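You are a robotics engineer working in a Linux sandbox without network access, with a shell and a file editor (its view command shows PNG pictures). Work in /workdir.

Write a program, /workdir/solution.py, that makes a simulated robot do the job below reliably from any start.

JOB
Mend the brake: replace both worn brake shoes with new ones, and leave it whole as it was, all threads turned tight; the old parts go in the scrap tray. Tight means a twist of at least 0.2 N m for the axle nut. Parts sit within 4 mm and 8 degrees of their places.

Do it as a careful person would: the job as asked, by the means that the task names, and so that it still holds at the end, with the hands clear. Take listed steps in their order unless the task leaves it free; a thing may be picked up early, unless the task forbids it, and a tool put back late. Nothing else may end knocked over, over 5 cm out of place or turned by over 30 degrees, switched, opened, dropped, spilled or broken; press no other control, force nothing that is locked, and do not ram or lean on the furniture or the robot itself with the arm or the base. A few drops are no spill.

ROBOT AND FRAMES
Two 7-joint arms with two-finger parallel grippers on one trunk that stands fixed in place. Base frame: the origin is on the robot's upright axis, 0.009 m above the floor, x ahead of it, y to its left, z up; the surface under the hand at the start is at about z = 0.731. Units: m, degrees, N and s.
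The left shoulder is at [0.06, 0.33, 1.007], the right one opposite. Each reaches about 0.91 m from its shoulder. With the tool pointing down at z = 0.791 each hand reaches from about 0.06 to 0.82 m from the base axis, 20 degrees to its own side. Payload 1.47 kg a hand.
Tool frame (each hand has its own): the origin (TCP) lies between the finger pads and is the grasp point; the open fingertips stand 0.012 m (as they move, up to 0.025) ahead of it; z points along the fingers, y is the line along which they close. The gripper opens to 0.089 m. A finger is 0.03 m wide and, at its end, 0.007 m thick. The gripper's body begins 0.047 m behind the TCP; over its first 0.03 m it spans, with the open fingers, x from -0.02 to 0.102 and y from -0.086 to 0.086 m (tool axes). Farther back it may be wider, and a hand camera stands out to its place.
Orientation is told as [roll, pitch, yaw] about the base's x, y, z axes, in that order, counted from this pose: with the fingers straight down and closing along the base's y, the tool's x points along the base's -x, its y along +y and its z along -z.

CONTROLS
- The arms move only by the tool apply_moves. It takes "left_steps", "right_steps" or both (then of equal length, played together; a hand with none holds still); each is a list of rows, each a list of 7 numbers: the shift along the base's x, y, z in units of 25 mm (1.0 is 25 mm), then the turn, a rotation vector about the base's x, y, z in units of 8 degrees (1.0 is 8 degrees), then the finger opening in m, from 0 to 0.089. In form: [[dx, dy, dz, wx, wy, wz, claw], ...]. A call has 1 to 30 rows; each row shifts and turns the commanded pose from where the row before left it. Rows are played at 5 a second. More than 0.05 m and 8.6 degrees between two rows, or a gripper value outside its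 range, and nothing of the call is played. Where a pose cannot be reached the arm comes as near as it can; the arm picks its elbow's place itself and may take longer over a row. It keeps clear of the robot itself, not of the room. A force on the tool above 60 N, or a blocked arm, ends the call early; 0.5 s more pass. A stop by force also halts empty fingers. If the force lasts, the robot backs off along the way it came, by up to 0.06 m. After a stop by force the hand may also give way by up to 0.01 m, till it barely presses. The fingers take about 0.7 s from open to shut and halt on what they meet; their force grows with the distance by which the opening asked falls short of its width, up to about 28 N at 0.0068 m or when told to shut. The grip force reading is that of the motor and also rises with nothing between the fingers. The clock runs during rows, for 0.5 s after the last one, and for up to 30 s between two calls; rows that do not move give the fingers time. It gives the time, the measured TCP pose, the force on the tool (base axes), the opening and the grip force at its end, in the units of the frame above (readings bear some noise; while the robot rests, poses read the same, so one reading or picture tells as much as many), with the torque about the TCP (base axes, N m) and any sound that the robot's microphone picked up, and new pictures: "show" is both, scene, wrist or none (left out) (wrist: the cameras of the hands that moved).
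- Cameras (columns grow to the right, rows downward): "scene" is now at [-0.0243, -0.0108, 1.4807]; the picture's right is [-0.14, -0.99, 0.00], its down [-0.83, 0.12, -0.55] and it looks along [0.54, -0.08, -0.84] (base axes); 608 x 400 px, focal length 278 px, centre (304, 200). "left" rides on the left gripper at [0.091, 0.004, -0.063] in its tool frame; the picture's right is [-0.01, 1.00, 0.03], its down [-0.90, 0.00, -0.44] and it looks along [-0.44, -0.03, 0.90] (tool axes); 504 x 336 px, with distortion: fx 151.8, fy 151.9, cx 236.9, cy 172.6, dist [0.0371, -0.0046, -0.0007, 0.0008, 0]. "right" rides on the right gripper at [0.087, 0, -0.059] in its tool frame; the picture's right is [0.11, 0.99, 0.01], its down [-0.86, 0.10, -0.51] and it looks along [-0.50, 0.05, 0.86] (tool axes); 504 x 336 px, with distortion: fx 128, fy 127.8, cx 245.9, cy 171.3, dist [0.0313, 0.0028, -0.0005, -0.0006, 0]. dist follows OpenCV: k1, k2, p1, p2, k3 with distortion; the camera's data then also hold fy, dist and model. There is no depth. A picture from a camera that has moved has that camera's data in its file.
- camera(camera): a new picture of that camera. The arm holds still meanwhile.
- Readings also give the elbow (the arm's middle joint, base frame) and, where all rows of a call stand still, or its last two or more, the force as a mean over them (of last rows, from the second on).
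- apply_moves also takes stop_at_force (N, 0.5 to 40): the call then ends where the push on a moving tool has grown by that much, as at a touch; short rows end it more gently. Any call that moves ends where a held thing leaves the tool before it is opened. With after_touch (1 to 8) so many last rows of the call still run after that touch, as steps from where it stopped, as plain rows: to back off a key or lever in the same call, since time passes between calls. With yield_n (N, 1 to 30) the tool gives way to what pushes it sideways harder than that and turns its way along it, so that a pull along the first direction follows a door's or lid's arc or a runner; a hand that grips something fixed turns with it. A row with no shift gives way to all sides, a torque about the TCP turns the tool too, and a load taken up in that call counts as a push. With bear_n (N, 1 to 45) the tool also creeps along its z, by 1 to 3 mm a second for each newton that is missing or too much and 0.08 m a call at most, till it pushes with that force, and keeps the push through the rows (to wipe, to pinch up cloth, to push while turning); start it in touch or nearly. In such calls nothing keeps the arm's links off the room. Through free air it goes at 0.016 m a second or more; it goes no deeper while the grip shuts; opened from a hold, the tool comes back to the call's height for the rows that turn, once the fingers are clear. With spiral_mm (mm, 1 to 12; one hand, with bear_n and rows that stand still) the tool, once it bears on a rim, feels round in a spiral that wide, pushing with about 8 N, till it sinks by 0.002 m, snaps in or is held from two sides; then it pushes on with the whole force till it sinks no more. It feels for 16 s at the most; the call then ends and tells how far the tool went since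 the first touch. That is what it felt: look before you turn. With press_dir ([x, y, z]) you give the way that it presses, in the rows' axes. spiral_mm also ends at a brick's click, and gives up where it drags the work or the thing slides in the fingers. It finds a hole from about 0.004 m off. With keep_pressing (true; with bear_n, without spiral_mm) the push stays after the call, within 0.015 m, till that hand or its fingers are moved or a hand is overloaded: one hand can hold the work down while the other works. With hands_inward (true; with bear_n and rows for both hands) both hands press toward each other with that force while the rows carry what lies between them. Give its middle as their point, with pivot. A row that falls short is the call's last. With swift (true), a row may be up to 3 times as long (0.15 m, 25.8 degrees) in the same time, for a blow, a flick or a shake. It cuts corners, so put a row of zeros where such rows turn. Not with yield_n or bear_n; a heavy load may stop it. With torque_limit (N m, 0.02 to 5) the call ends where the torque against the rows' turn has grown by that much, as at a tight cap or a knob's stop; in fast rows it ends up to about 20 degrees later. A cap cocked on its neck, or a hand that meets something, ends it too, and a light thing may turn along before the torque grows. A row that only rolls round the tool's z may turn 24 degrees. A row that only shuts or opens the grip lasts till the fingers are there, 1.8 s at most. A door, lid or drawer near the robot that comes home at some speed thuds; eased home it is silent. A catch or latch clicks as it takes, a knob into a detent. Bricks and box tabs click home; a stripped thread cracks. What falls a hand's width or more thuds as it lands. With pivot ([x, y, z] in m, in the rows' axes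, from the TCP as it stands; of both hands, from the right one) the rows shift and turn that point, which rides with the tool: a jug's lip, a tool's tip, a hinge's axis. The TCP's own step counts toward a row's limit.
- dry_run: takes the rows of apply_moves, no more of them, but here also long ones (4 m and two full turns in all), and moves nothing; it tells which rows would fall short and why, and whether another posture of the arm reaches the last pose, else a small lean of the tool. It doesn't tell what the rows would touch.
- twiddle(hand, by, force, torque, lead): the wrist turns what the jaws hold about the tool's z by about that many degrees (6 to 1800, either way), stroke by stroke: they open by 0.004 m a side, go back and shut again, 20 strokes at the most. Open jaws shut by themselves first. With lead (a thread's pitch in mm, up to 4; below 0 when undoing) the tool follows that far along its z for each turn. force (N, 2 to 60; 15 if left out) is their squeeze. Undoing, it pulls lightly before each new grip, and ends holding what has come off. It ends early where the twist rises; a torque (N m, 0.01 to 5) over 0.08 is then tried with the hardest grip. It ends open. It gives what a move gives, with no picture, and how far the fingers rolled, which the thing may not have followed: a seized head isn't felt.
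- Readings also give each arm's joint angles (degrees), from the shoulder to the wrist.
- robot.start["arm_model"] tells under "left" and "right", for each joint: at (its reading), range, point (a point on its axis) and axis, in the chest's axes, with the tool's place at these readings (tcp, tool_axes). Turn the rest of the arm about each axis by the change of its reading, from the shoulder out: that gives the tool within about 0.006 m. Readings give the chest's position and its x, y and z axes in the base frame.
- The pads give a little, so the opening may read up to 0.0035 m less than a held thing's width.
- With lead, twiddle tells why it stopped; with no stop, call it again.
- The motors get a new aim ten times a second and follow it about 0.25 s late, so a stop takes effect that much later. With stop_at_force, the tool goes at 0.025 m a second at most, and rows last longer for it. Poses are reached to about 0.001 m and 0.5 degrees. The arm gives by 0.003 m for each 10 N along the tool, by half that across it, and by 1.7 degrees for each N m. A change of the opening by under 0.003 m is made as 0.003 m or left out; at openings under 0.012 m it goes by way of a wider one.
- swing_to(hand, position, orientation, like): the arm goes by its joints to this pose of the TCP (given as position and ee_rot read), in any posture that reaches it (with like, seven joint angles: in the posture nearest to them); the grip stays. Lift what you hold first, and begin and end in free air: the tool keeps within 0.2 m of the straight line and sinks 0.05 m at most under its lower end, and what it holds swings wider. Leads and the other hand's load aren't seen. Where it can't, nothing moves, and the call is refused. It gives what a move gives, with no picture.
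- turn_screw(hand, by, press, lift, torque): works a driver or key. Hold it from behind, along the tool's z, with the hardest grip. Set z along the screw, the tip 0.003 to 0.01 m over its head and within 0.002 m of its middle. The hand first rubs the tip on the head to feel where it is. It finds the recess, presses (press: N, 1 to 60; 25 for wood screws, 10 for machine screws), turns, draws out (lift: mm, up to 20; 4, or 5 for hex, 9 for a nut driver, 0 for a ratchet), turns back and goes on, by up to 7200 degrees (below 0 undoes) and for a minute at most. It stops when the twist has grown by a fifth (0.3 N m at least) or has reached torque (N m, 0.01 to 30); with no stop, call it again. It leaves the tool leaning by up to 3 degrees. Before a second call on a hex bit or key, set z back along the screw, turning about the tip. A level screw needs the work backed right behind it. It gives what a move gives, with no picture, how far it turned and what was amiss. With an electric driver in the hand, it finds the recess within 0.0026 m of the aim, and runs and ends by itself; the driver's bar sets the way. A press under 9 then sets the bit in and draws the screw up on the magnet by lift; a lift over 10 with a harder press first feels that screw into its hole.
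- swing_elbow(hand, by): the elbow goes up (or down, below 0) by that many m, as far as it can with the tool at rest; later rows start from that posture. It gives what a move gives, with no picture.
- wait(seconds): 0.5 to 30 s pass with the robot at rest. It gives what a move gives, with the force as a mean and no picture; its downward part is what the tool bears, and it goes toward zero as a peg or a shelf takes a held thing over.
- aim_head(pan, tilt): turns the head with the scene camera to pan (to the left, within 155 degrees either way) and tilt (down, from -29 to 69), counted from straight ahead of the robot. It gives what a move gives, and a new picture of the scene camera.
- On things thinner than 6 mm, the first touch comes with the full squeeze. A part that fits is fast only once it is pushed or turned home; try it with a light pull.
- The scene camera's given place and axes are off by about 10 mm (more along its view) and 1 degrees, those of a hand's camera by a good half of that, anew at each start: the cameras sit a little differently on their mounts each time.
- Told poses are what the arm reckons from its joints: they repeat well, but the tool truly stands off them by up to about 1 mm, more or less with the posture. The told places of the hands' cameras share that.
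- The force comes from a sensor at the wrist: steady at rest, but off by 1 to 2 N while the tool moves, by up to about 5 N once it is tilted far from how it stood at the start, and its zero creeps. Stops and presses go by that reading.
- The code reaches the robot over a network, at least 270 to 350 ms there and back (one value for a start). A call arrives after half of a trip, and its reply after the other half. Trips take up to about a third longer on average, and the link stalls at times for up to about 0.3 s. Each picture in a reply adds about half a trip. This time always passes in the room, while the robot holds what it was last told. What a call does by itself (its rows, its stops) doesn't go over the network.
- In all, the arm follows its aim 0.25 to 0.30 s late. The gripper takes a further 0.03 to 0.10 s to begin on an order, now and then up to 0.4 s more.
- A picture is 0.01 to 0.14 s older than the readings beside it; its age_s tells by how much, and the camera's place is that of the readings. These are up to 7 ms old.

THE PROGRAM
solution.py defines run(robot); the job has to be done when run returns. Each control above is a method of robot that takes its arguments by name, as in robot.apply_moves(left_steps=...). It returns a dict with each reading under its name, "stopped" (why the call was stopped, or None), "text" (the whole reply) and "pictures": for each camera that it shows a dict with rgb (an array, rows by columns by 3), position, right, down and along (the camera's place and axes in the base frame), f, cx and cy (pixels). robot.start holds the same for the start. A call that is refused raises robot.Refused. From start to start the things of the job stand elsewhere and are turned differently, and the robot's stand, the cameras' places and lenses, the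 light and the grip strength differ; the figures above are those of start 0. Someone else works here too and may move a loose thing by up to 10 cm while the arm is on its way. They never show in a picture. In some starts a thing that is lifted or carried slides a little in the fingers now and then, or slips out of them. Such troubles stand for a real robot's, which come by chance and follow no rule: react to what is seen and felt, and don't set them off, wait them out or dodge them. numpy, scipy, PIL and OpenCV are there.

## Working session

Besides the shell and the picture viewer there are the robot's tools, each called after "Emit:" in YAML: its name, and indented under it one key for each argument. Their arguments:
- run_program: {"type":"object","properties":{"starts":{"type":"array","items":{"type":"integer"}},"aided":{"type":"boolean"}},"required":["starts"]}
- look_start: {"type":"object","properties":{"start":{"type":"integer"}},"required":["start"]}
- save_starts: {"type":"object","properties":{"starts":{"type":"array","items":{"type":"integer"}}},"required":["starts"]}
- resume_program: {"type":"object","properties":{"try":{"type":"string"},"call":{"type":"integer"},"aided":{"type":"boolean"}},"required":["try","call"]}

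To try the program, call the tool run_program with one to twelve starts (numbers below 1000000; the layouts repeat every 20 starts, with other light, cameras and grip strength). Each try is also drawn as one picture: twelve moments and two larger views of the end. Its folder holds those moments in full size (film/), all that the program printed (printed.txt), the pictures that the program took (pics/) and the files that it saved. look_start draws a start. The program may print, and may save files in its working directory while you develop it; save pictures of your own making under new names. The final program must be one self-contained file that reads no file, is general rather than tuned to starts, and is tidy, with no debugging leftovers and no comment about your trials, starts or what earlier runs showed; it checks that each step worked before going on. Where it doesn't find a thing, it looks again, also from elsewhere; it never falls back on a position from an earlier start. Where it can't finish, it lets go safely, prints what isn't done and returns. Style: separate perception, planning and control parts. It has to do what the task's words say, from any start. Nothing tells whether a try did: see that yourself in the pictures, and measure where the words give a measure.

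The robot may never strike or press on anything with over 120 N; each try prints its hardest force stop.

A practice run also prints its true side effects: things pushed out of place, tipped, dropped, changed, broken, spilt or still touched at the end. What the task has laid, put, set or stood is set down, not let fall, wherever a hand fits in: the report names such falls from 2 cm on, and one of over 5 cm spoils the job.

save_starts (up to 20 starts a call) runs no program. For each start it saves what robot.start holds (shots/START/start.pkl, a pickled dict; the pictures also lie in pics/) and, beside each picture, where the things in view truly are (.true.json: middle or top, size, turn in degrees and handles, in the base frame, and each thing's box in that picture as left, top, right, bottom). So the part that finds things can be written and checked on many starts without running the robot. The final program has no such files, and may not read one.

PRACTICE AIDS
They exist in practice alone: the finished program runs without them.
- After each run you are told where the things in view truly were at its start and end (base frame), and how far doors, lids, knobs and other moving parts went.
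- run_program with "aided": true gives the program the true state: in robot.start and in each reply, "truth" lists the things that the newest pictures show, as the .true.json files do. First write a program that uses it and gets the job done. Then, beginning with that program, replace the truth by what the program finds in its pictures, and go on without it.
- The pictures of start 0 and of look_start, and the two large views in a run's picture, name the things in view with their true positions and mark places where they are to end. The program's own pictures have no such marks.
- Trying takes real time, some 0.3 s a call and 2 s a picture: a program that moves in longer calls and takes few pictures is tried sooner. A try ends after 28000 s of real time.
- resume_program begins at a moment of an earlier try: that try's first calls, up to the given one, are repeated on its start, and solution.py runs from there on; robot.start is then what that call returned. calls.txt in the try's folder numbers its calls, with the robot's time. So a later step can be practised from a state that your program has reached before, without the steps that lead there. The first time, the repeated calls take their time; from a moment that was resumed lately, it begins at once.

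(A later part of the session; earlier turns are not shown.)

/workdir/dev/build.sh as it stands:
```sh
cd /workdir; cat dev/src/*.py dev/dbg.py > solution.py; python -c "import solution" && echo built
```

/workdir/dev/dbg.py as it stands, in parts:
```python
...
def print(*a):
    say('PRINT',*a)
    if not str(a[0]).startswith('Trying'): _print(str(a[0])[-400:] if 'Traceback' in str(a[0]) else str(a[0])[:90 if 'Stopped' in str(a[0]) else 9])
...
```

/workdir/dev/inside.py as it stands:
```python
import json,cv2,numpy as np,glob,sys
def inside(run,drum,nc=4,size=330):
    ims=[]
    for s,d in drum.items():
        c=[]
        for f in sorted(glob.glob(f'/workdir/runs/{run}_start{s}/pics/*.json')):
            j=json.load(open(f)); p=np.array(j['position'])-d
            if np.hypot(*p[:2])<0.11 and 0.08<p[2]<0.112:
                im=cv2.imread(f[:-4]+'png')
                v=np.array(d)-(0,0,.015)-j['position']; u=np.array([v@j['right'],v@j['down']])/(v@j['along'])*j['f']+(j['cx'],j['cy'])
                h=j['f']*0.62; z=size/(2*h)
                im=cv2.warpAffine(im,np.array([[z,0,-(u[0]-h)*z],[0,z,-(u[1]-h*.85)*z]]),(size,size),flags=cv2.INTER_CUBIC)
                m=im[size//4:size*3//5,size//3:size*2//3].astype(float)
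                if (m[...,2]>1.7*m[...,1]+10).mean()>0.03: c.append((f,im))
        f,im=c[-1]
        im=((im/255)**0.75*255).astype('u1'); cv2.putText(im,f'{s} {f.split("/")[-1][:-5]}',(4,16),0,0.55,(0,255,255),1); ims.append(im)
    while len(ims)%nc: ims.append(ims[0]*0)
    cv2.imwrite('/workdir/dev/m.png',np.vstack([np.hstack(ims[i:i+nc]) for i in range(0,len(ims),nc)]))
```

```bash
cd /workdir/dev; python - <<'EOF'
from inside import inside
inside('050',{312:(0.449,0.025,0.794),313:(0.538,-0.002,0.805),314:(0.452,0.007,0.809),315:(0.581,0.011,0.811),316:(0.559,0.043,0.81),317:(0.51,0.09,0.801),318:(0.667,0.009,0.798),319:(0.531,0.028,0.807),320:(0.483,0,0.797),321:(0.508,-0.027,0.81),322:(0.433,-0.068,0.805),323:(0.546,0.099,0.812)})
EOF
awk '{printf "%s:%s:%s ",$1,$2,substr($4,1,2)}' ../runs/050_start314/calls.txt | cut -c1-9000; echo; grep -vE "^[0-9]+ [0-9.]+ s [a-z_]+$" ../runs/050_start314/calls.txt | head; cat dbg.py | head -120
```

```text
1:2.6:sw 2:6.2:sw 3:7.7:ai 4:11.2:sw 5:12.4:ap 6:12.9:ca 7:14.8:sw 8:15.1:ca 9:18.1:sw 10:20.2:sw 11:21.7:ap 12:22.0:ca 13:25.1:sw 14:26.9:ap 15:27.3:ca 16:30.4:sw 17:31.9:ap 18:32.2:ca 19:35.3:sw 20:36.8:ap 21:37.2:ca 22:50.5:sw 23:53.6:sw 24:55.9:sw 25:57.2:ap 26:57.6:ca 27:59.6:sw 28:60.0:ca 29:62.9:sw 30:65.0:sw 31:66.5:ap 32:66.9:ca 33:70.0:sw 34:71.9:ap 35:72.2:ca 36:75.3:sw 37:76.8:ap 38:77.2:ca 39:80.3:sw 40:81.8:ap 41:82.2:ca 42:104.1:sw 43:107.6:sw 44:108.9:ap 45:115.4:ap 46:117.9:ap 47:119.3:ap 48:121.6:ap 49:126.1:sw 50:128.8:sw 51:131.0:sw 52:133.1:ap 53:139.6:ap 54:142.2:ap 55:143.8:ap 56:146.4:ap 57:147.9:sw 58:149.4:ap 59:149.8:ca 60:151.5:ap 61:151.9:ca 62:153.3:ap 63:156.2:ap 64:219.3:tw 65:220.4:ap 66:284.0:tw 67:285.1:ap 68:333.7:tw 69:335.0:ap 70:336.6:ap 71:347.3:ap 72:354.1:ap 73:354.4:ca 74:355.9:ap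 75:357.6:ap 76:360.3:ap 77:361.9:ap 78:363.4:ap 79:364.9:ap 80:365.3:ca 81:368.1:ap 82:370.7:sw 83:372.2:ap 84:372.6:ca 85:374.7:ap 86:375.1:ca 87:376.5:ap 88:379.4:ap 89:380.9:ap 90:382.9:ap 91:384.6:ap 92:386.4:ap 93:387.7:ap 94:390.6:sw 95:392.3:ap 96:392.7:ca 97:395.3:sw 98:395.6:ca 99:398.4:sw 100:398.7:ca 101:401.4:sw 102:401.8:ca 103:404.5:sw 104:404.9:ca 105:417.7:sw 106:419.4:ap 107:419.8:ca 108:421.9:ap 109:422.3:ca 110:423.8:ap 111:426.7:ap 112:428.2:ap 113:430.8:ap 114:441.6:ap 115:443.3:ap 116:443.7:ca 117:445.4:ap 118:447.1:ap 119:449.6:ap 120:451.1:ap 121:452.6:ap 122:454.0:ap 123:454.4:ca 124:457.1:ap 125:458.5:sw 126:460.0:sw 127:461.5:ap 128:461.8:ca 129:465.7:ap 130:466.0:ca 131:467.8:ap 132:470.7:ap 133:471.8:ap 134:473.4:ap 135:478.6:ap 136:491.1:ap 137:495.8:ap 138:496.2:ca 139:498.3:ap 140:500.0:ap 141:502.6:ap 142:504.3:ap 143:506.5:ap 144:508.0:ap 145:508.4:ca 146:511.3:ap 147:514.1:sw 148:516.1:sw 149:518.0:sw 150:520.3:sw 151:522.5:sw 152:524.2:ap 153:524.6:ca 154:529.1:ap 155:529.4:ca 156:531.0:ap 157:533.9:ap 158:535.0:ap 159:537.3:ap 160:542.0:ap 161:554.2:ap 162:561.2:ap 163:561.6:ca 164:563.5:ap 165:565.2:ap 166:568.1:ap 167:569.7:ap 168:571.2:ap 169:572.9:ap 170:573.3:ca 171:576.0:ap 172:577.9:sw 173:580.6:sw 174:583.4:sw 175:586.1:sw 176:589.3:sw 177:591.0:ap 178:591.4:ca 179:595.7:ap 180:596.1:ca 181:597.8:ap 182:600.7:ap 183:601.8:ap 184:603.4:ap 185:605.8:ap 186:607.3:ap 187:609.0:ap 188:609.4:ca 189:613.1:ap 190:615.4:sw 191:615.8:ca 192:620.2:ap 193:620.6:ca 194:622.2:ap 195:625.1:ap 196:626.2:ap 197:627.7:ap 198:630.3:ap 199:636.8:ap 200:637.1:ca 201:639.2:ap 202:641.4:ap 203:643.6:ap 204:645.1:ap 205:646.6:ap 206:648.3:ap 207:648.7:ca 208:651.3:ap 209:654.6:sw 210:655.0:ca 211:659.5:ap 212:659.8:ca 213:661.4:ap 214:664.3:ap 215:665.4:ap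 216:666.9:ap 217:669.3:ap 218:670.8:ap 219:672.5:ap 220:672.9:ca 221:675.7:ap 222:677.8:sw 223:678.1:ca 224:682.7:ap 225:683.1:ca 226:684.6:ap 227:687.5:ap 228:688.6:ap 229:690.9:ap 230:692.6:ap 231:694.1:ap 232:695.8:ap 233:697.6:ap 234:700.7:sw 235:703.2:sw 236:706.3:sw 237:709.5:sw 238:711.0:ap 239:711.4:ca 240:714.1:sw 241:714.5:ca 242:717.1:sw 243:717.5:ca 244:720.3:sw 245:720.6:ca 246:723.2:sw 247:723.7:ca 248:753.6:sw 249:755.5:sw 250:758.1:sw 251:760.8:sw 252:761.1:ca 253:766.2:ap 254:766.6:ca 255:768.3:ap 256:771.2:ap 257:772.7:ap 258:775.5:ap 259:783.2:ap 260:791.7:ap 261:798.0:ap 262:798.3:ca 263:800.4:ap 264:802.1:ap 265:804.4:ap 266:805.9:ap 267:807.4:ap 268:808.9:ap 269:809.2:ca 270:811.8:ap 271:814.3:sw 272:816.9:sw 273:818.6:ap 274:819.0:ca 275:824.6:ap 276:824.9:ca 277:826.4:ap 278:829.3:ap 279:830.8:ap 280:835.0:ap 281:838.3:ap 282:839.8:ap 283:841.5:ap 284:843.2:ap 285:846.9:sw 286:848.8:ap 287:849.2:ca 288:851.8:sw 289:852.2:ca 290:854.9:sw 291:855.2:ca 292:857.9:sw 293:858.2:ca 294:860.9:sw 295:861.3:ca 296:893.8:sw 297:895.7:ap 298:896.0:ca 299:901.7:ap 300:902.1:ca 301:903.6:ap 302:906.5:ap 303:908.2:ap 304:910.5:ap 305:920.2:ap 306:921.5:ap 307:921.9:ca 308:923.9:ap 309:928.9:ap 310:930.7:ap 311:932.1:ap 312:933.9:ap 313:934.2:ca 314:936.2:ap 315:937.7:sw 316:939.2:ap 317:944.5:ap 318:949.6:ap 319:951.4:ap 320:953.7:ap 321:954.0:ca 322:956.3:ap 323:959.0:sw 324:961.0:sw 325:962.7:sw 326:965.1:sw 327:966.8:sw 328:969.0:ap 329:969.4:ca 330:975.0:ap 331:975.3:ca 332:976.8:ap 333:979.7:ap 334:980.9:ap 335:982.4:ap 336:984.6:ap 337:994.1:ap 338:1001.3:ap 339:1003.0:ap 340:1004.4:ap 341:1004.7:ca 342:1007.2:ap 343:1012.2:ap 344:1013.8:ap 345:1015.4:ap 346:1017.1:ap 347:1017.4:ca 348:1019.5:ap 349:1021.2:sw 350:1022.7:ap 351:1028.0:ap 352:1033.2:ap 353:1034.9:ap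 354:1037.2:ap 355:1037.6:ca 356:1040.0:ap 357:1042.2:sw 358:1044.4:sw 359:1047.2:sw 360:1049.8:sw 361:1051.7:sw 362:1054.4:ap 363:1054.8:ca 364:1061.0:ap 365:1061.4:ca 366:1063.0:ap 367:1065.9:ap 368:1068.0:ap 369:1070.2:ap 370:1077.5:ap 371:1089.5:ap 372:1093.2:ap 373:1093.6:ca 374:1095.7:ap 375:1099.0:ap 376:1100.7:ap 377:1102.1:ap 378:1103.8:ap 379:1104.2:ca 380:1106.7:ap 381:1108.8:sw 382:1111.0:sw 383:1113.9:sw 384:1116.6:sw 385:1118.6:sw 386:1121.1:ap 387:1121.5:ca 388:1126.2:ap 389:1126.6:ca 390:1128.2:ap 391:1131.2:ap 392:1132.3:ap 393:1133.8:ap 394:1136.1:ap 395:1143.1:ap 396:1156.2:ap 397:1157.5:ap 398:1157.8:ca 399:1160.5:ap 400:1167.4:ap 401:1174.3:ap 402:1175.6:ap 403:1178.3:ap 404:1180.0:ap 405:1180.3:ca 406:1182.7:ap 407:1184.3:sw 408:1186.2:sw 409:1187.7:ap 410:1188.0:ca 411:1194.2:ap 412:1194.6:ca 413:1196.0:ap 414:1198.9:ap 415:1200.0:ap 416:1201.5:ap 417:1203.7:ap 418:1214.1:ap 419:1216.6:ap 420:1217.9:ap 421:1218.3:ca 422:1220.3:ap 423:1225.3:ap 424:1227.1:ap 425:1228.6:ap 426:1230.0:ap 427:1230.4:ca 428:1232.4:ap 429:1235.9:sw 430:1237.2:ap 431:1237.5:ca 432:1243.4:ap 433:1243.8:ca 434:1245.2:ap 435:1248.2:ap 436:1249.2:ap 437:1250.7:ap 438:1253.0:ap 439:1259.4:ap 440:1261.0:ap 441:1262.8:ap 442:1264.4:ap 443:1269.4:sw 444:1271.2:ap 445:1271.6:ca 446:1274.2:sw 447:1274.6:ca 448:1277.2:sw 449:1277.6:ca 450:1280.2:sw 451:1280.6:ca 452:1283.2:sw 453:1283.6:ca 454:1296.1:sw 455:1297.8:ap 456:1298.1:ca 457:1304.0:ap 458:1304.4:ca 459:1305.9:ap 460:1308.8:ap 461:1309.9:ap 462:1311.6:ap 463:1315.9:ap 464:1322.8:ap 465:1324.0:ap 466:1324.4:ca 467:1326.2:ap 468:1328.7:ap 469:1330.1:ap 470:1341.0:ap 471:1379.1:tw 472:1380.2:ap 473:1418.6:tw 474:1419.6:ap 475:1458.0:tw 476:1459.1:ap 477:1496.9:tw 478:1498.0:ap 479:1532.2:tw 480:1533.7:ap 481:1534.8:ap 482:1535.9:ap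 483:1537.4:ap 484:1539.1:ap 485:1539.5:ca 486:1541.0:ap 487:1542.9:sw 488:1544.8:sw 489:1546.6:ap 490:1546.9:ca 491:1549.8:sw 



# ---------------- practice logging ----------------
import pickle, traceback, time as _time
np.set_printoptions(precision=1,suppress=True,linewidth=200)
LOG=[]; CALLS=[]; STOP_AT=0; STATE={'n':0,'truth':[], 't':0,'ag':0}; TRACE=[]
TRUE={'axle nut':'axle nut','washer':'axle washer','drum':'ribbed alloy drum','return spring':'horseshoe return spring','worn':'worn brake shoe','new':'new brake shoe'}
def say(*a):
    TRACE.append(' '.join(map(str,('[%d %.0fs]'%(STATE['n'],STATE['t']),*a))))
    if a[0] in('SETBACK','DROP'): _print(TRACE[-1])
_print=print
def print(*a):
    say('PRINT',*a)
    if not str(a[0]).startswith('Trying'): _print(str(a[0])[-400:] if 'Traceback' in str(a[0]) else str(a[0])[:90 if 'Stopped' in str(a[0]) else 9])
class Spy:
    def __init__(s,r): s.r=r; s.start=r.start; s.Refused=r.Refused
    def __getattr__(s,k):
        def f(**kw):
            try: r=getattr(s.r,k)(**kw)
            except s.Refused as e: say('   REFUSED',k,str(e)[:100],{a:np.round(b,3).tolist() for a,b in kw.items() if a!='hand'}); raise
            STATE['n']+=1
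            STATE['t']=r.get('time_s',STATE['t'])
            side=kw.get('hand') or ('left' if 'left_steps' in kw else 'right' if 'right_steps' in kw else None)
            if side:
                arm={a.side:a for a in STATE['job'].arms}[side]
                CALLS.append('%d %s %s %s rows %s aim %s pos %s rot %s J %s F %s w %s | %s'%(STATE['n'],'/'.join([x.name for x in traceback.extract_stack() if x.name not in('f','g','<lambda>','run','<listcomp>')][-3:]),k,side[0],len(kw.get(side+'_steps',[])),np.array(kw.get('position',arm.aim[:3,3]))*1000,np.array(r[side+'_position'])*1000,r[side+'_ee_rot'],np.rint(r[side+'_joint angles']).astype(int),r[side+'_force'],r[side+'_gripper_width'],
                    ' '.join(l for l in r.get('text','').split('\n') if not l.startswith(('left_','right_','chest','head pan','time_s','truth')))[:260]))
                if STATE['n']==STOP_AT: raise RuntimeError('stop')
            for name,p in (r.get('pictures') or {}).items():
                STATE['truth']=r.get('truth') or []; job=STATE['job']; arm={a.side:a for a in job.arms}.get(name)
                sc=job.scene
                LOG.append(dict(tag='/'.join([x.name for x in traceback.extract_stack() if x.name not in('f','g','<lambda>','run','look','look_from','look_near','first_success','<listcomp>')][-2:]),n=STATE['n'],cam=name,pic=p,opening=arm and arm.opening,bracket=arm and arm.camera.bracket,truth=r.get('truth'),
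                    load=arm and arm.load and arm.load.name,parts=sc and {q.name:q.pose for q in sc.parts},sides=sc and {q.name:q.side for q in sc.parts},tray=sc and sc.tray and (sc.tray.pose,sc.tray.scale)))
            if r.get('stopped') or k=='twiddle':
                side=kw.get('hand') or ('left' if 'left_steps' in kw else 'right')
                say('  ',k,side[0],'STOP',(r.get('stopped') or '').replace('the force on the tool changed by as much as was asked','touch').split('; the commanded')[0].split('hand): ')[-1][:150],np.array(r[side+'_position'])*1000,r[side+'_force'],r[side+'_gripper_width'],(r[side+'_ee_rot'],r[side+'_torque']) if k=='twiddle' else '')
            for line in r.get('text','').split('\n'):
                if 'heard' in line or 'sound' in line: say('   SOUND',line[:150])
            if r.get('stops so far')!=STATE.get('stops') and r.get('stops so far'): STATE['stops']=r.get('stops so far'); say('   STOPS',STATE['stops'])
            return r
        return f
def off(part):
    ts=[t for t in STATE['truth'] if t['name']==(TRUE.get(part.name) or TRUE[part.name.split()[0]])]
    c=transform(part.placing,{'washer':(0,0,2.5),'axle nut':(0,0,5.5),'drum':(0,0,31.2),'return spring':(0,-4.7,8)}.get(part.name) or (part.side*(32 if 'new' in part.name else 30.7),0,12))
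    if not ts: return ''
    t=min(ts,key=lambda t:norm(c-t['centre'])); return 'err %s yaw %.0f/%s tilt %.0f/%s'%((c-t['centre'])*1000,bearing(part.pose[:3,0]),t.get('yaw'),np.degrees(np.arccos(np.clip(part.pose[2,2],-1,1))),t.get('tilt'))
def trace(cls,name,show):
    f=getattr(cls,name)
    def g(*a,**k):
        before=a[1].pose if len(a)>1 and isinstance(a[1],Part) else None
        t=_time.process_time(); r=f(*a,**k); s=show(a,r,before)
        if s: say(name,s,'(%.1fs)'%(_time.process_time()-t))
        return r
    setattr(cls,name,g)
_bf=best_fit
def best_fit(*a,**k):
    r=_bf(*a,**k); STATE['ag']=r[0]; STATE.setdefault('ags',[]).append((getattr(a[0],'name','tray' if a[0].shape is TRAY else '')[:6],round(float(r[0]),2))); return r
def ags(): return STATE.pop('ags',[])
def moved(a,r,b): return '%s %s ag %s moved %s %s %s'%(a[1].name,r,sorted([x[1] for x in ags()])[-2:],(a[1].middle-replace(a[1],pose=b).middle)*1000,rotation_between(b,a[1].pose),off(a[1]))
for n in ('confirm','follow','locate'): trace(Scene,n,moved)
trace(Scene,'missing',lambda a,r,b:'%s %s'%('GONE %s'%[getattr(x,'name','tray') for x in r] if r else '',ags()))
trace(Scene,'sight_stand',lambda a,r,b:'%s'%((a[0].stand.pose-a[0].frame)[:3,3]*1000))
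for n in ('parking','scrapping','fitting'): trace(Planner,n,lambda a,r,b:'== %s %s cost %.1f %s %s'%(a[1].name,r.arm.side,r.cost,'STOPOVER'*r.stopover,(r.goal@r.grip.tool)[:3,3]*1000))
trace(Job,'survey',lambda a,r,b:'%s scale %.3f trims %s %s'%(a[0].scene.frame[:3,3]*1000,a[0].scene.scale,np.array([x.trim[2,3]*1000 for x in a[0].arms]),len(ags())))
trace(Arm,'tighten',lambda a,r,b:'%.2f'%r)
trace(Arm,'feel',lambda a,r,b:len(a)>3 and a[3]==0.0015 and a[0].load and '%s %s short %.1f'%(traceback.extract_stack()[-3].name,a[0].load.name,r*1000-(4 if traceback.extract_stack()[-3].name=='lower' else 6)))
trace(Arm,'seek',lambda a,r,b:'%s %s'%(r,a[0].pose[:3,3]*1000))
_init=Job.__init__
def _i(s,r): STATE['job']=s; _init(s,r)
Job.__init__=_i
_si=Setback.__init__
Setback.__init__=lambda s,*a:(say('SETBACK',*a),_si(s,*a))[1]
_run=run
def run(robot):
    try: _run(Spy(robot))
    except Exception: print(traceback.format_exc())
    finally:
        job=STATE['job']; sc=job.scene
        LOG.append(dict(corr={a.side:a.camera.correction for a in job.arms},frame=sc and sc.frame,scale=sc and sc.scale,bench=sc and (sc.bench.top,sc.bench.heights),start={k:v for k,v in robot.start.items() if k!='pictures'}))
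        pickle.dump(LOG,open('log.pkl','wb')); open('moves.txt','w').write('\n'.join(CALLS)+'\n'); open('trace.txt','w').write('\n'.join(TRACE)+'\n')
```

View /workdir/dev/m.png

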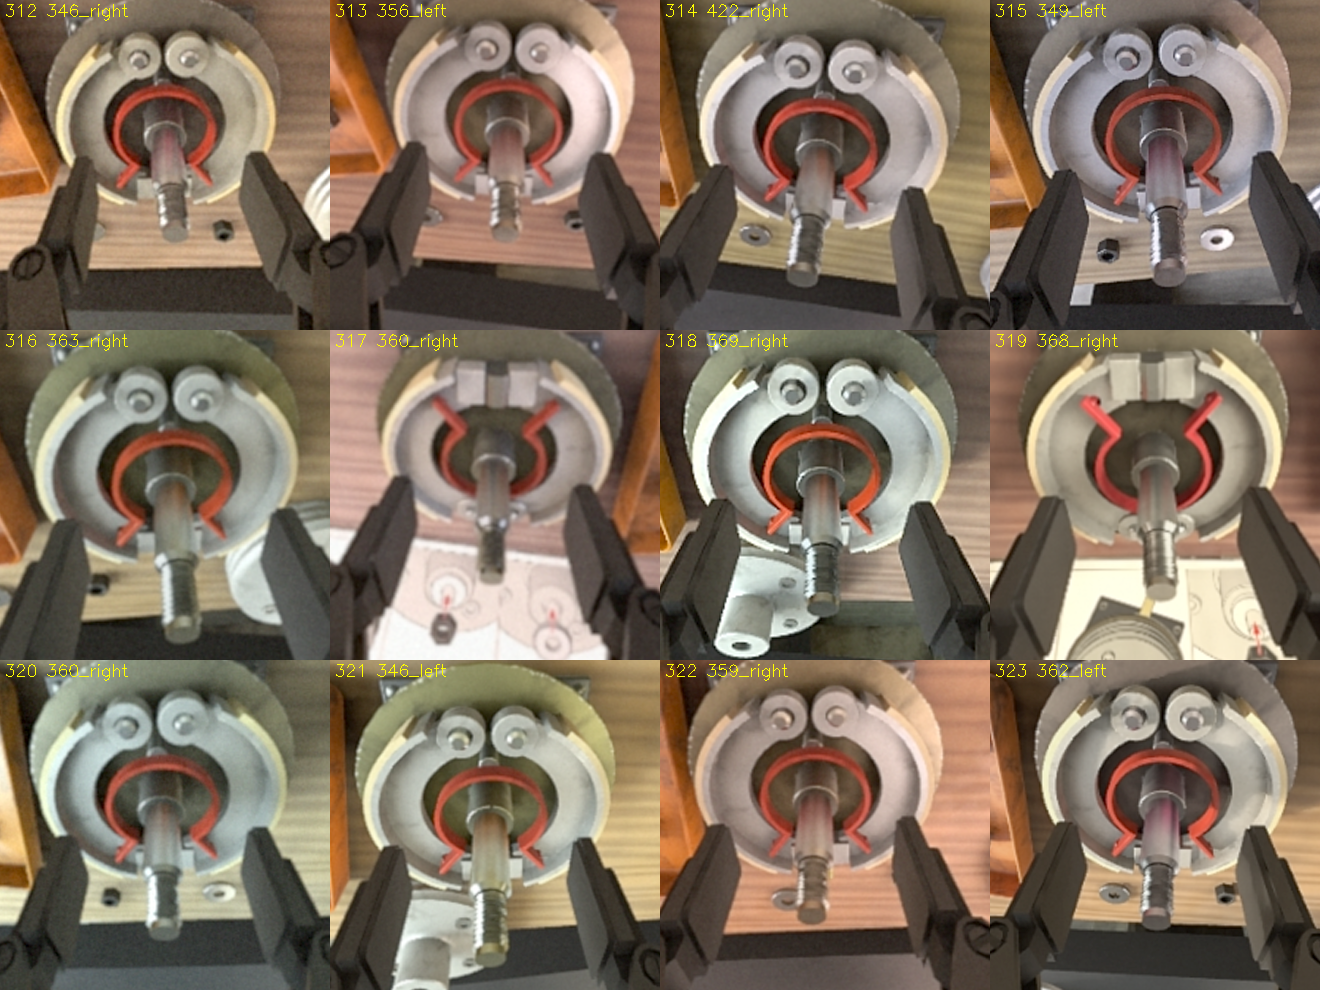

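View /workdir/runs/050_start314/film.png

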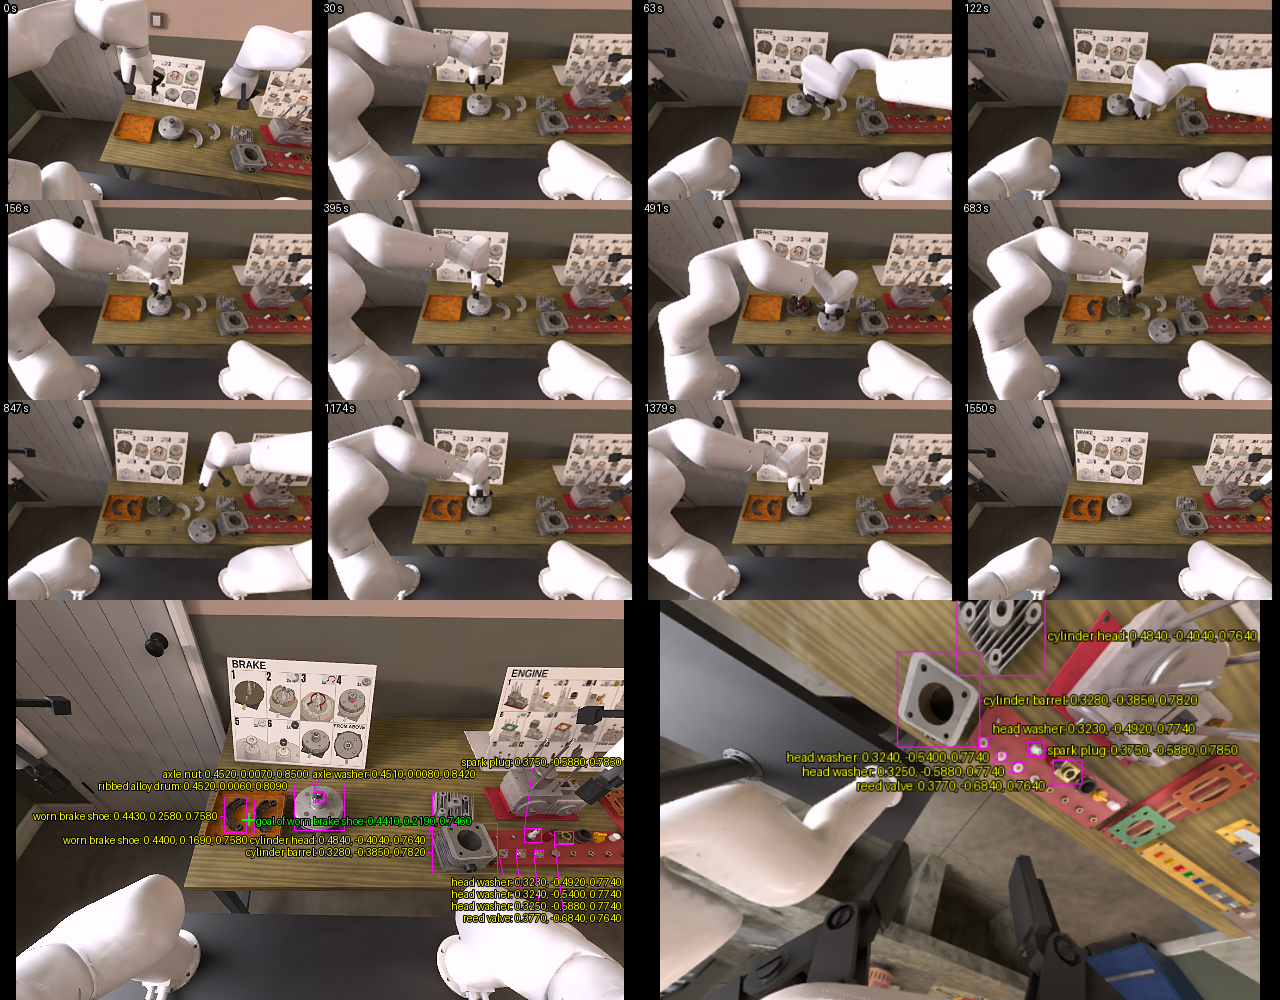

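```bash
cd /workdir; cmp solution.py dev/final_048.py && cat > solution.py <<'EOF'
def run(robot):
    s = robot.start
    print({k: s[k] for k in s if k.startswith(("stop", "time")) or k.endswith(("t_position", "t_force", "width"))})
EOF
grep -h "STOPS" runs/0[234]*/trace.txt | head -5
```

```text
[78 352s]    STOPS 1, the hardest at 83 N
[243 669s]    STOPS 1, the hardest at 82 N
```

Emit:
resume_program:
  try: "050_start314"
  call: 469

```text
start 314: the program ran to its end; ended at 1330 s after 0 calls; force stops 1, the hardest at 60 N; side effects: bk nut is still touched; picture: runs/051_start314/film.png
truly, at the start (base frame, m): new brake shoe middle [0.48, -0.248, 0.754], turned -90.0 degrees; new brake shoe middle [0.425, -0.14, 0.754], turned -68.0 degrees; ribbed alloy drum middle [0.452, 0.007, 0.809], turned -89.0 degrees; axle washer middle [0.452, 0.007, 0.842], turned -89.0 degrees; axle nut middle [0.452, 0.007, 0.852], turned -3.0 degrees; scrap top [0.441, 0.219, 0.746], turned -92.0 degrees; cylinder barrel middle [0.328, -0.385, 0.782], turned -85.0 degrees; cylinder head middle [0.484, -0.404, 0.764], turned -104.0 degrees; scrap tray middle [0.441, 0.219, 0.756], turned -92.0 degrees; dowel pin middle [0.373, -0.492, 0.766], turned -89.0 degrees; head washer middle [0.323, -0.492, 0.774], turned -89.0 degrees
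truly, at the end (base frame, m): new brake shoe middle [0.451, -0.024, 0.788], turned -89.0 degrees; new brake shoe middle [0.45, 0.039, 0.788], turned 91.0 degrees; ribbed alloy drum middle [0.452, 0.006, 0.809], turned -89.0 degrees; axle washer middle [0.451, 0.008, 0.842], turned -100.0 degrees; axle nut middle [0.451, 0.007, 0.862], turned 151.0 degrees; worn brake shoe middle [0.443, 0.258, 0.758], turned 93.0 degrees; worn brake shoe middle [0.44, 0.169, 0.758], turned 88.0 degrees; scrap top [0.441, 0.219, 0.746], turned -92.0 degrees; scrap tray middle [0.441, 0.219, 0.756], turned -92.0 degrees; brake leaflet middle [0.761, 0.072, 0.885], turned -94.0 degrees; head washer middle [0.323, -0.492, 0.774], turned -89.0 degrees; head washer middle [0.324, -0.54, 0.774], turned -89.0 degrees; cylinder barrel middle [0.328, -0.385, 0.782], turned -85.0 degrees; head washer middle [0.325, -0.588, 0.774], turned -89.0 degrees; spark plug middle [0.375, -0.588, 0.785], turned -89.0 degrees; reed valve middle [0.377, -0.684, 0.764], turned -89.0 degrees
{'stopped': "stopped in row 3 (left hand): the force on the tool changed by as much as was asked; the commanded pose now lies on the row's line, as far along as the tool got", 'time_s': 1330.1, 'left_position': [0.4511, 0.0068, 0.8844], 'left_force': [0.2, 1.0, 0.3], 'left_gripper_width': 0.0189, 'right_position': [0.2998, -0.4903, 1.0972], 'right_force': [-0.5, 0.1, 0.2], 'right_gripper_width': 0.0692, 'stops so far': '1, the hardest at 60 N', 'stopped in row 3 (left hand)': "the force on the tool changed by as much as was asked; the commanded pose now lies on the row's line, as far along as the tool got"}
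```

Emit:
resume_program:
  try: "050_start314"
  call: 280

```text
start 314: the program ran to its end; ended at 835 s after 0 calls; force stops 1, the hardest at 60 N; side effects: bk shoe0 is still touched; picture: runs/052_start314/film.png
truly, at the start (base frame, m): new brake shoe middle [0.48, -0.248, 0.754], turned -90.0 degrees; new brake shoe middle [0.425, -0.14, 0.754], turned -68.0 degrees; ribbed alloy drum middle [0.452, 0.007, 0.809], turned -89.0 degrees; axle washer middle [0.452, 0.007, 0.842], turned -89.0 degrees; axle nut middle [0.452, 0.007, 0.852], turned -3.0 degrees; scrap top [0.441, 0.219, 0.746], turned -92.0 degrees; cylinder barrel middle [0.328, -0.385, 0.782], turned -85.0 degrees; cylinder head middle [0.484, -0.404, 0.764], turned -104.0 degrees; scrap tray middle [0.441, 0.219, 0.756], turned -92.0 degrees; dowel pin middle [0.373, -0.492, 0.766], turned -89.0 degrees; head washer middle [0.323, -0.492, 0.774], turned -89.0 degrees
truly, at the end (base frame, m): new brake shoe middle [0.48, -0.248, 0.834], turned -90.0 degrees; new brake shoe middle [0.425, -0.14, 0.754], turned -68.0 degrees; horseshoe return spring middle [0.299, 0.266, 0.747], turned -89.0 degrees; ribbed alloy drum middle [0.305, -0.226, 0.774], turned -89.0 degrees; axle washer middle [0.292, 0.065, 0.745], turned -88.0 degrees; axle nut middle [0.314, -0.076, 0.748], turned 176.0 degrees; worn brake shoe middle [0.443, 0.258, 0.758], turned 93.0 degrees; worn brake shoe middle [0.44, 0.169, 0.758], turned 88.0 degrees; scrap top [0.441, 0.219, 0.746], turned -92.0 degrees; cylinder head middle [0.484, -0.404, 0.764], turned -104.0 degrees; cylinder barrel middle [0.328, -0.385, 0.782], turned -85.0 degrees; dowel pin middle [0.373, -0.492, 0.766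], turned -89.0 degrees; head washer middle [0.323, -0.492, 0.774], turned -89.0 degrees; dowel pin middle [0.374, -0.54, 0.766], turned -89.0 degrees; head washer middle [0.324, -0.54, 0.774], turned -89.0 degrees; spark plug middle [0.375, -0.588, 0.785], turned -89.0 degrees
{'stopped': None, 'time_s': 835.0, 'left_position': [0.3001, 0.4898, 1.0971], 'left_force': [-0.1, 1.2, -0.5], 'left_gripper_width': 0.0177, 'right_position': [0.4815, -0.2742, 0.8628], 'right_force': [-0.4, 0.3, -1.3], 'right_gripper_width': 0.0083, 'stops so far': '1, the hardest at 60 N'}
```

Emit:
resume_program:
  try: "050_start314"
  call: 90

```text
start 314: the program ran to its end; ended at 383 s after 0 calls; force stops 0; side effects: the hand isn't clear of bk washer; picture: runs/053_start314/film.png
truly, at the start (base frame, m): new brake shoe middle [0.48, -0.248, 0.754], turned -90.0 degrees; new brake shoe middle [0.425, -0.14, 0.754], turned -68.0 degrees; ribbed alloy drum middle [0.452, 0.007, 0.809], turned -89.0 degrees; axle washer middle [0.452, 0.007, 0.842], turned -89.0 degrees; axle nut middle [0.452, 0.007, 0.852], turned -3.0 degrees; scrap top [0.441, 0.219, 0.746], turned -92.0 degrees; cylinder barrel middle [0.328, -0.385, 0.782], turned -85.0 degrees; cylinder head middle [0.484, -0.404, 0.764], turned -104.0 degrees; scrap tray middle [0.441, 0.219, 0.756], turned -92.0 degrees; dowel pin middle [0.373, -0.492, 0.766], turned -89.0 degrees; head washer middle [0.323, -0.492, 0.774], turned -89.0 degrees
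truly, at the end (base frame, m): new brake shoe middle [0.48, -0.248, 0.754], turned -90.0 degrees; new brake shoe middle [0.425, -0.14, 0.754], turned -68.0 degrees; ribbed alloy drum middle [0.452, 0.007, 0.809], turned -89.0 degrees; axle washer middle [0.452, 0.007, 0.842], turned -88.0 degrees; axle nut middle [0.314, -0.076, 0.748], turned 176.0 degrees; scrap top [0.441, 0.219, 0.746], turned -92.0 degrees; scrap tray middle [0.441, 0.219, 0.756], turned -92.0 degrees; brake leaflet middle [0.761, 0.072, 0.885], turned -94.0 degrees; head washer middle [0.323, -0.492, 0.774], turned -89.0 degrees; head washer middle [0.324, -0.54, 0.774], turned -89.0 degrees; cylinder barrel middle [0.328, -0.385, 0.782], turned -85.0 degrees; head washer middle [0.325, -0.588, 0.774], turned -89.0 degrees; spark plug middle [0.375, -0.588, 0.785], turned -89.0 degrees; reed valve middle [0.377, -0.684, 0.764], turned -89.0 degrees; cylinder head middle [0.484, -0.404, 0.764], turned -104.0 degrees
{'stopped': 'stopped in row 5 (left hand): the held thing left the tool; the commanded pose is now the measured one', 'time_s': 382.9, 'left_position': [0.4514, 0.0073, 0.8811], 'left_force': [-1.0, 1.1, 1.1], 'left_gripper_width': 0.0116, 'right_position': [0.2995, -0.49, 1.097], 'right_force': [-0.2, 0.5, -0.1], 'right_gripper_width': 0.018, 'stopped in row 5 (left hand)': 'the held thing left the tool; the commanded pose is now the measured one'}
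```

Emit:
resume_program:
  try: "050_start314"
  call: 229

```text
start 314: the program ran to its end; ended at 686 s after 0 calls; force stops 0; side effects: bk worn0 is still touched; picture: runs/054_start314/film.png
truly, at the start (base frame, m): new brake shoe middle [0.48, -0.248, 0.754], turned -90.0 degrees; new brake shoe middle [0.425, -0.14, 0.754], turned -68.0 degrees; ribbed alloy drum middle [0.452, 0.007, 0.809], turned -89.0 degrees; axle washer middle [0.452, 0.007, 0.842], turned -89.0 degrees; axle nut middle [0.452, 0.007, 0.852], turned -3.0 degrees; scrap top [0.441, 0.219, 0.746], turned -92.0 degrees; cylinder barrel middle [0.328, -0.385, 0.782], turned -85.0 degrees; cylinder head middle [0.484, -0.404, 0.764], turned -104.0 degrees; scrap tray middle [0.441, 0.219, 0.756], turned -92.0 degrees; dowel pin middle [0.373, -0.492, 0.766], turned -89.0 degrees; head washer middle [0.323, -0.492, 0.774], turned -89.0 degrees
truly, at the end (base frame, m): new brake shoe middle [0.48, -0.248, 0.754], turned -90.0 degrees; new brake shoe middle [0.425, -0.14, 0.754], turned -68.0 degrees; horseshoe return spring middle [0.286, 0.231, 0.747], turned -110.0 degrees; ribbed alloy drum middle [0.305, -0.226, 0.774], turned -89.0 degrees; axle washer middle [0.292, 0.065, 0.745], turned -88.0 degrees; axle nut middle [0.314, -0.076, 0.748], turned 176.0 degrees; worn brake shoe middle [0.459, -0.039, 0.788], turned -71.0 degrees; worn brake shoe middle [0.44, 0.168, 0.758], turned 88.0 degrees; scrap top [0.441, 0.219, 0.746], turned -92.0 degrees; scrap tray middle [0.441, 0.219, 0.756], turned -92.0 degrees; brake leaflet middle [0.761, 0.072, 0.885], turned -94.0 degrees; head washer middle [0.323, -0.492, 0.774], turned -89.0 degrees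; head washer middle [0.324, -0.54, 0.774], turned -89.0 degrees; cylinder barrel middle [0.328, -0.385, 0.782], turned -85.0 degrees; head washer middle [0.325, -0.588, 0.774], turned -89.0 degrees; spark plug middle [0.375, -0.588, 0.785], turned -89.0 degrees
{'stopped': None, 'time_s': 686.3, 'left_position': [0.4695, -0.0622, 0.8171], 'left_force': [1.5, 2.8, -0.5], 'left_gripper_width': 0.0083, 'right_position': [0.3004, -0.4898, 1.097], 'right_force': [-0.1, 0.1, -0.3], 'right_gripper_width': 0.0695}
```

Emit:
resume_program:
  try: "050_start314"
  call: 256

```text
start 314: the program ran to its end; ended at 768 s after 0 calls; force stops 0; side effects: none; picture: runs/055_start314/film.png
truly, at the start (base frame, m): new brake shoe middle [0.48, -0.248, 0.754], turned -90.0 degrees; new brake shoe middle [0.425, -0.14, 0.754], turned -68.0 degrees; ribbed alloy drum middle [0.452, 0.007, 0.809], turned -89.0 degrees; axle washer middle [0.452, 0.007, 0.842], turned -89.0 degrees; axle nut middle [0.452, 0.007, 0.852], turned -3.0 degrees; scrap top [0.441, 0.219, 0.746], turned -92.0 degrees; cylinder barrel middle [0.328, -0.385, 0.782], turned -85.0 degrees; cylinder head middle [0.484, -0.404, 0.764], turned -104.0 degrees; scrap tray middle [0.441, 0.219, 0.756], turned -92.0 degrees; dowel pin middle [0.373, -0.492, 0.766], turned -89.0 degrees; head washer middle [0.323, -0.492, 0.774], turned -89.0 degrees
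truly, at the end (base frame, m): new brake shoe middle [0.48, -0.248, 0.754], turned -90.0 degrees; new brake shoe middle [0.426, -0.143, 0.754], turned -70.0 degrees; horseshoe return spring middle [0.286, 0.231, 0.747], turned -110.0 degrees; ribbed alloy drum middle [0.305, -0.226, 0.774], turned -89.0 degrees; axle washer middle [0.292, 0.065, 0.745], turned -88.0 degrees; axle nut middle [0.314, -0.076, 0.748], turned 176.0 degrees; worn brake shoe middle [0.471, -0.097, 0.754], turned 81.0 degrees; worn brake shoe middle [0.44, 0.168, 0.758], turned 88.0 degrees; scrap top [0.441, 0.219, 0.746], turned -92.0 degrees; scrap tray middle [0.441, 0.219, 0.756], turned -92.0 degrees; brake leaflet middle [0.761, 0.072, 0.885], turned -94.0 degrees; head washer middle [0.323, -0.492, 0.774], turned -89.0 degrees; head washer middle [0.324, -0.54, 0.774], turned -89.0 degrees; cylinder barrel middle [0.328, -0.385, 0.782], turned -85.0 degrees; dowel pin middle [0.373, -0.492, 0.766], turned -89.0 degrees; head washer middle [0.325, -0.588, 0.774], turned -89.0 degrees
{'stopped': None, 'time_s': 767.9, 'left_position': [0.4823, -0.0692, 0.8172], 'left_force': [0.0, 0.7, -0.6], 'left_gripper_width': 0.0168, 'right_position': [0.3007, -0.4889, 1.0971], 'right_force': [-0.3, 0.1, -0.2], 'right_gripper_width': 0.0884}
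```

Emit:
resume_program:
  try: "050_start314"
  call: 257

```text
start 314: the program ran to its end; ended at 770 s after 0 calls; force stops 0; side effects: none; picture: runs/056_start314/film.png
truly, at the start (base frame, m): new brake shoe middle [0.48, -0.248, 0.754], turned -90.0 degrees; new brake shoe middle [0.425, -0.14, 0.754], turned -68.0 degrees; ribbed alloy drum middle [0.452, 0.007, 0.809], turned -89.0 degrees; axle washer middle [0.452, 0.007, 0.842], turned -89.0 degrees; axle nut middle [0.452, 0.007, 0.852], turned -3.0 degrees; scrap top [0.441, 0.219, 0.746], turned -92.0 degrees; cylinder barrel middle [0.328, -0.385, 0.782], turned -85.0 degrees; cylinder head middle [0.484, -0.404, 0.764], turned -104.0 degrees; scrap tray middle [0.441, 0.219, 0.756], turned -92.0 degrees; dowel pin middle [0.373, -0.492, 0.766], turned -89.0 degrees; head washer middle [0.323, -0.492, 0.774], turned -89.0 degrees
truly, at the end (base frame, m): new brake shoe middle [0.48, -0.248, 0.754], turned -90.0 degrees; new brake shoe middle [0.426, -0.143, 0.754], turned -70.0 degrees; horseshoe return spring middle [0.286, 0.231, 0.747], turned -110.0 degrees; ribbed alloy drum middle [0.305, -0.226, 0.774], turned -89.0 degrees; axle washer middle [0.292, 0.065, 0.745], turned -88.0 degrees; axle nut middle [0.314, -0.076, 0.748], turned 176.0 degrees; worn brake shoe middle [0.471, -0.097, 0.754], turned 81.0 degrees; worn brake shoe middle [0.44, 0.168, 0.758], turned 88.0 degrees; scrap top [0.441, 0.219, 0.746], turned -92.0 degrees; scrap tray middle [0.441, 0.219, 0.756], turned -92.0 degrees; brake leaflet middle [0.761, 0.072, 0.885], turned -94.0 degrees; head washer middle [0.323, -0.492, 0.774], turned -89.0 degrees; head washer middle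 [0.324, -0.54, 0.774], turned -89.0 degrees; cylinder barrel middle [0.328, -0.385, 0.782], turned -85.0 degrees; head washer middle [0.325, -0.588, 0.774], turned -89.0 degrees; cylinder head middle [0.484, -0.404, 0.764], turned -104.0 degrees
{'stopped': None, 'time_s': 769.4, 'left_position': [0.4816, -0.0689, 0.8171], 'left_force': [-0.2, 1.3, -0.4], 'left_gripper_width': 0.0, 'right_position': [0.3007, -0.4888, 1.0971], 'right_force': [-0.2, 0.2, -0.4], 'right_gripper_width': 0.0884}
```

```bash
cd /workdir; cp solution.py dev/probe.py; cp dev/final_048.py solution.py; md5sum solution.py; python - <<'EOF'
import glob,json,cv2,numpy as np
d='runs/050_start314'
calls=[l.split() for l in open(d+'/calls.txt')]
cam=[int(c[0]) for c in calls if c[3]=='camera']
fs=[f for f in sorted(glob.glob(d+'/pics/*.png')) if 'scene' not in f and '/000_' not in f]
print(len(cam),len(fs))
ims=[]
for n,f in zip(cam,fs):
    if n in (109,123,138,145,163,170,188,207,220,225,252,254,262,269,274,276):
        im=cv2.imread(f); im=((im/255)**0.8*255).astype('u1')[40:336,70:430]
        cv2.putText(im,f'{n} {f.split("/")[-1][4:-4]}',(4,16),0,0.55,(0,255,255),1); ims.append(im)
cv2.imwrite('dev/m.png',np.vstack([np.hstack(ims[i:i+4]) for i in range(0,16,4)]))
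EOF
```

```text
d484c5ed75184cfdace9c679cbd8be01  solution.py
97 97
```

View /workdir/dev/m.png

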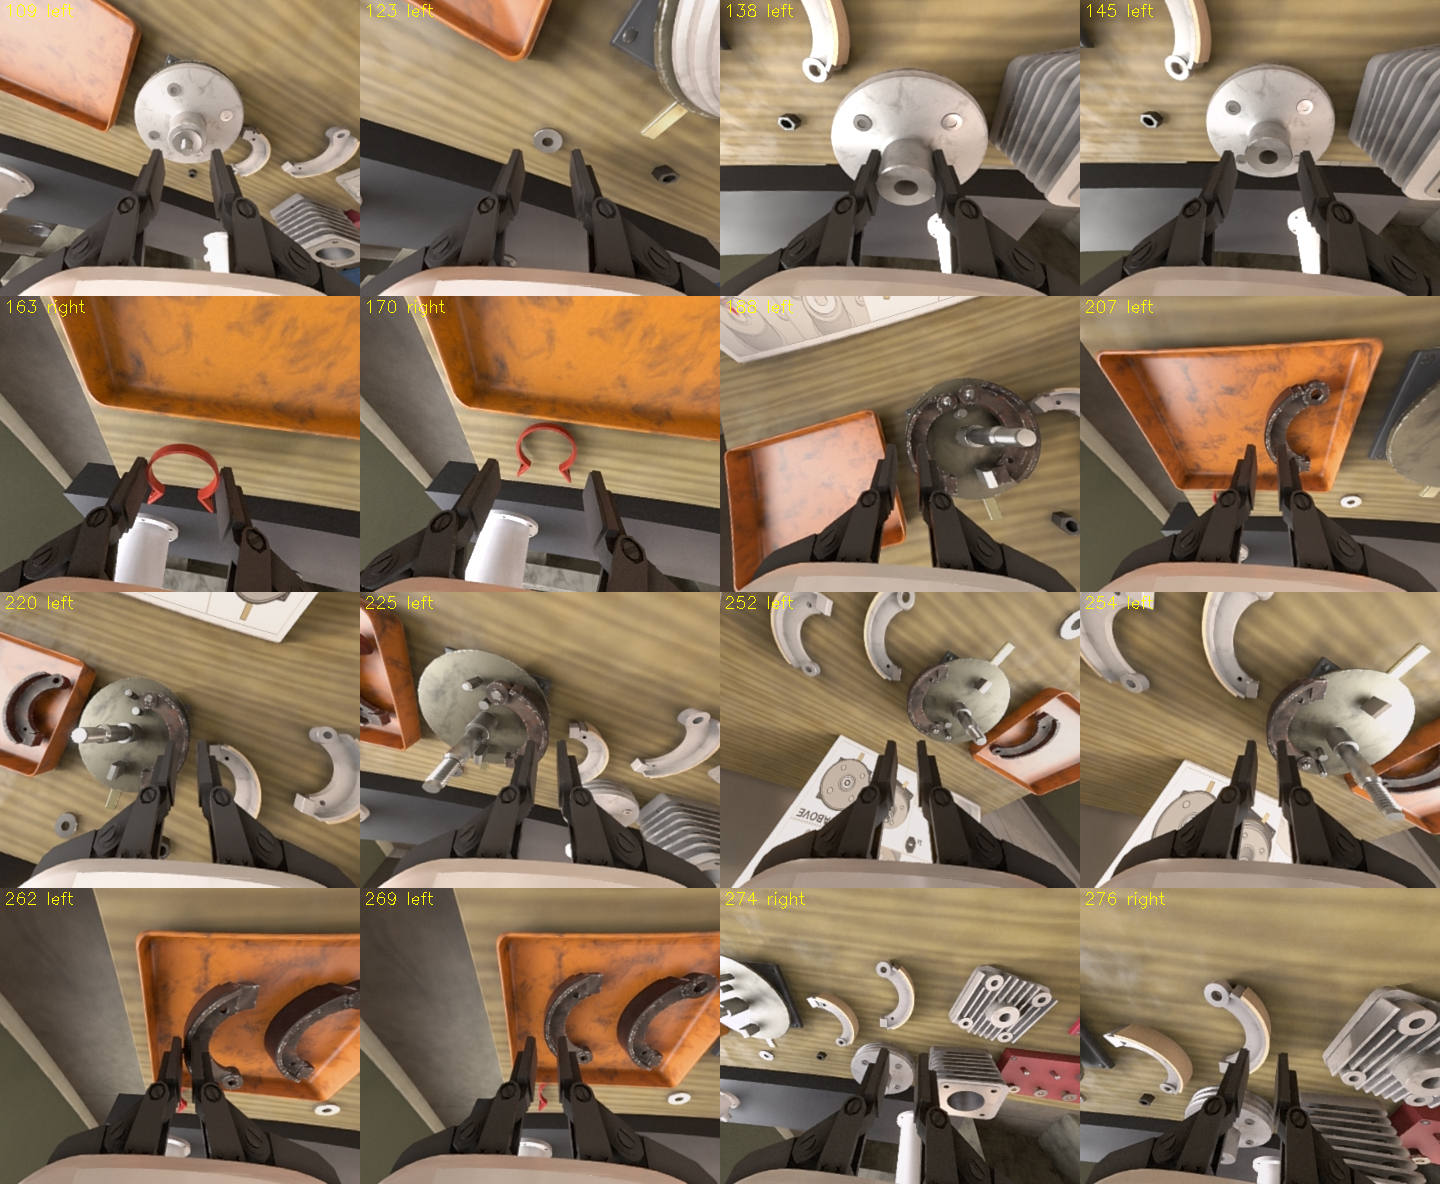

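```bash
cd /workdir; cat dev/src/*.py | cmp - dev/final_048.py && bash dev/build.sh; for d in $(grep -l STOPS runs/0[234]*/trace.txt); do echo $d; grep -B4 -A1 STOPS $d | cut -c1-220; done
```

```text
built
runs/026_start13/trace.txt
[77 350s] PRINT Trying again: the right arm did not get where it was sent.
[77 350s] parking == drum right cost 0.7  [ 610.1 -234.5  800.9] (0.3s)
[77 350s] parking == axle nut right cost 0.1  [ 493.5 -119.2  770.2] (0.6s)
[78 352s]    apply_moves r STOP the force on the tool passed its limit at 83 N (the readings are from after the stop) [526.1   1.  876.8] [-2.2, -1.2, 4.3] 0.0181 
[78 352s]    STOPS 1, the hardest at 83 N
[80 354s]    REFUSED swing_to it found no way there; nothing moved
runs/033_start47/trace.txt
[238 660s] feel set_down worn right shoe short 2.9 (0.0s)
[241 663s] confirm worn right shoe True ag [0.51, 0.51] moved [-0.4 -0.9 -0. ] [ 0.   0.  -0.5] err [-0.7 -0.9  0.1] yaw 95/94.0 tilt 0/0 (0.1s)
[241 663s] fitting == new right shoe left cost 2.3 STOPOVER [507.6 -82.9 801.3] (1.1s)
[243 669s]    swing_to l STOP the force on the tool passed its limit at 82 N (the readings are from after the stop) [538.8  50.8 859.7] [0.3, 0.9, 1.1] 0.0172 
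[243 669s]    STOPS 1, the hardest at 82 N
[243 669s] SETBACK the left arm did not get where it was sent
```

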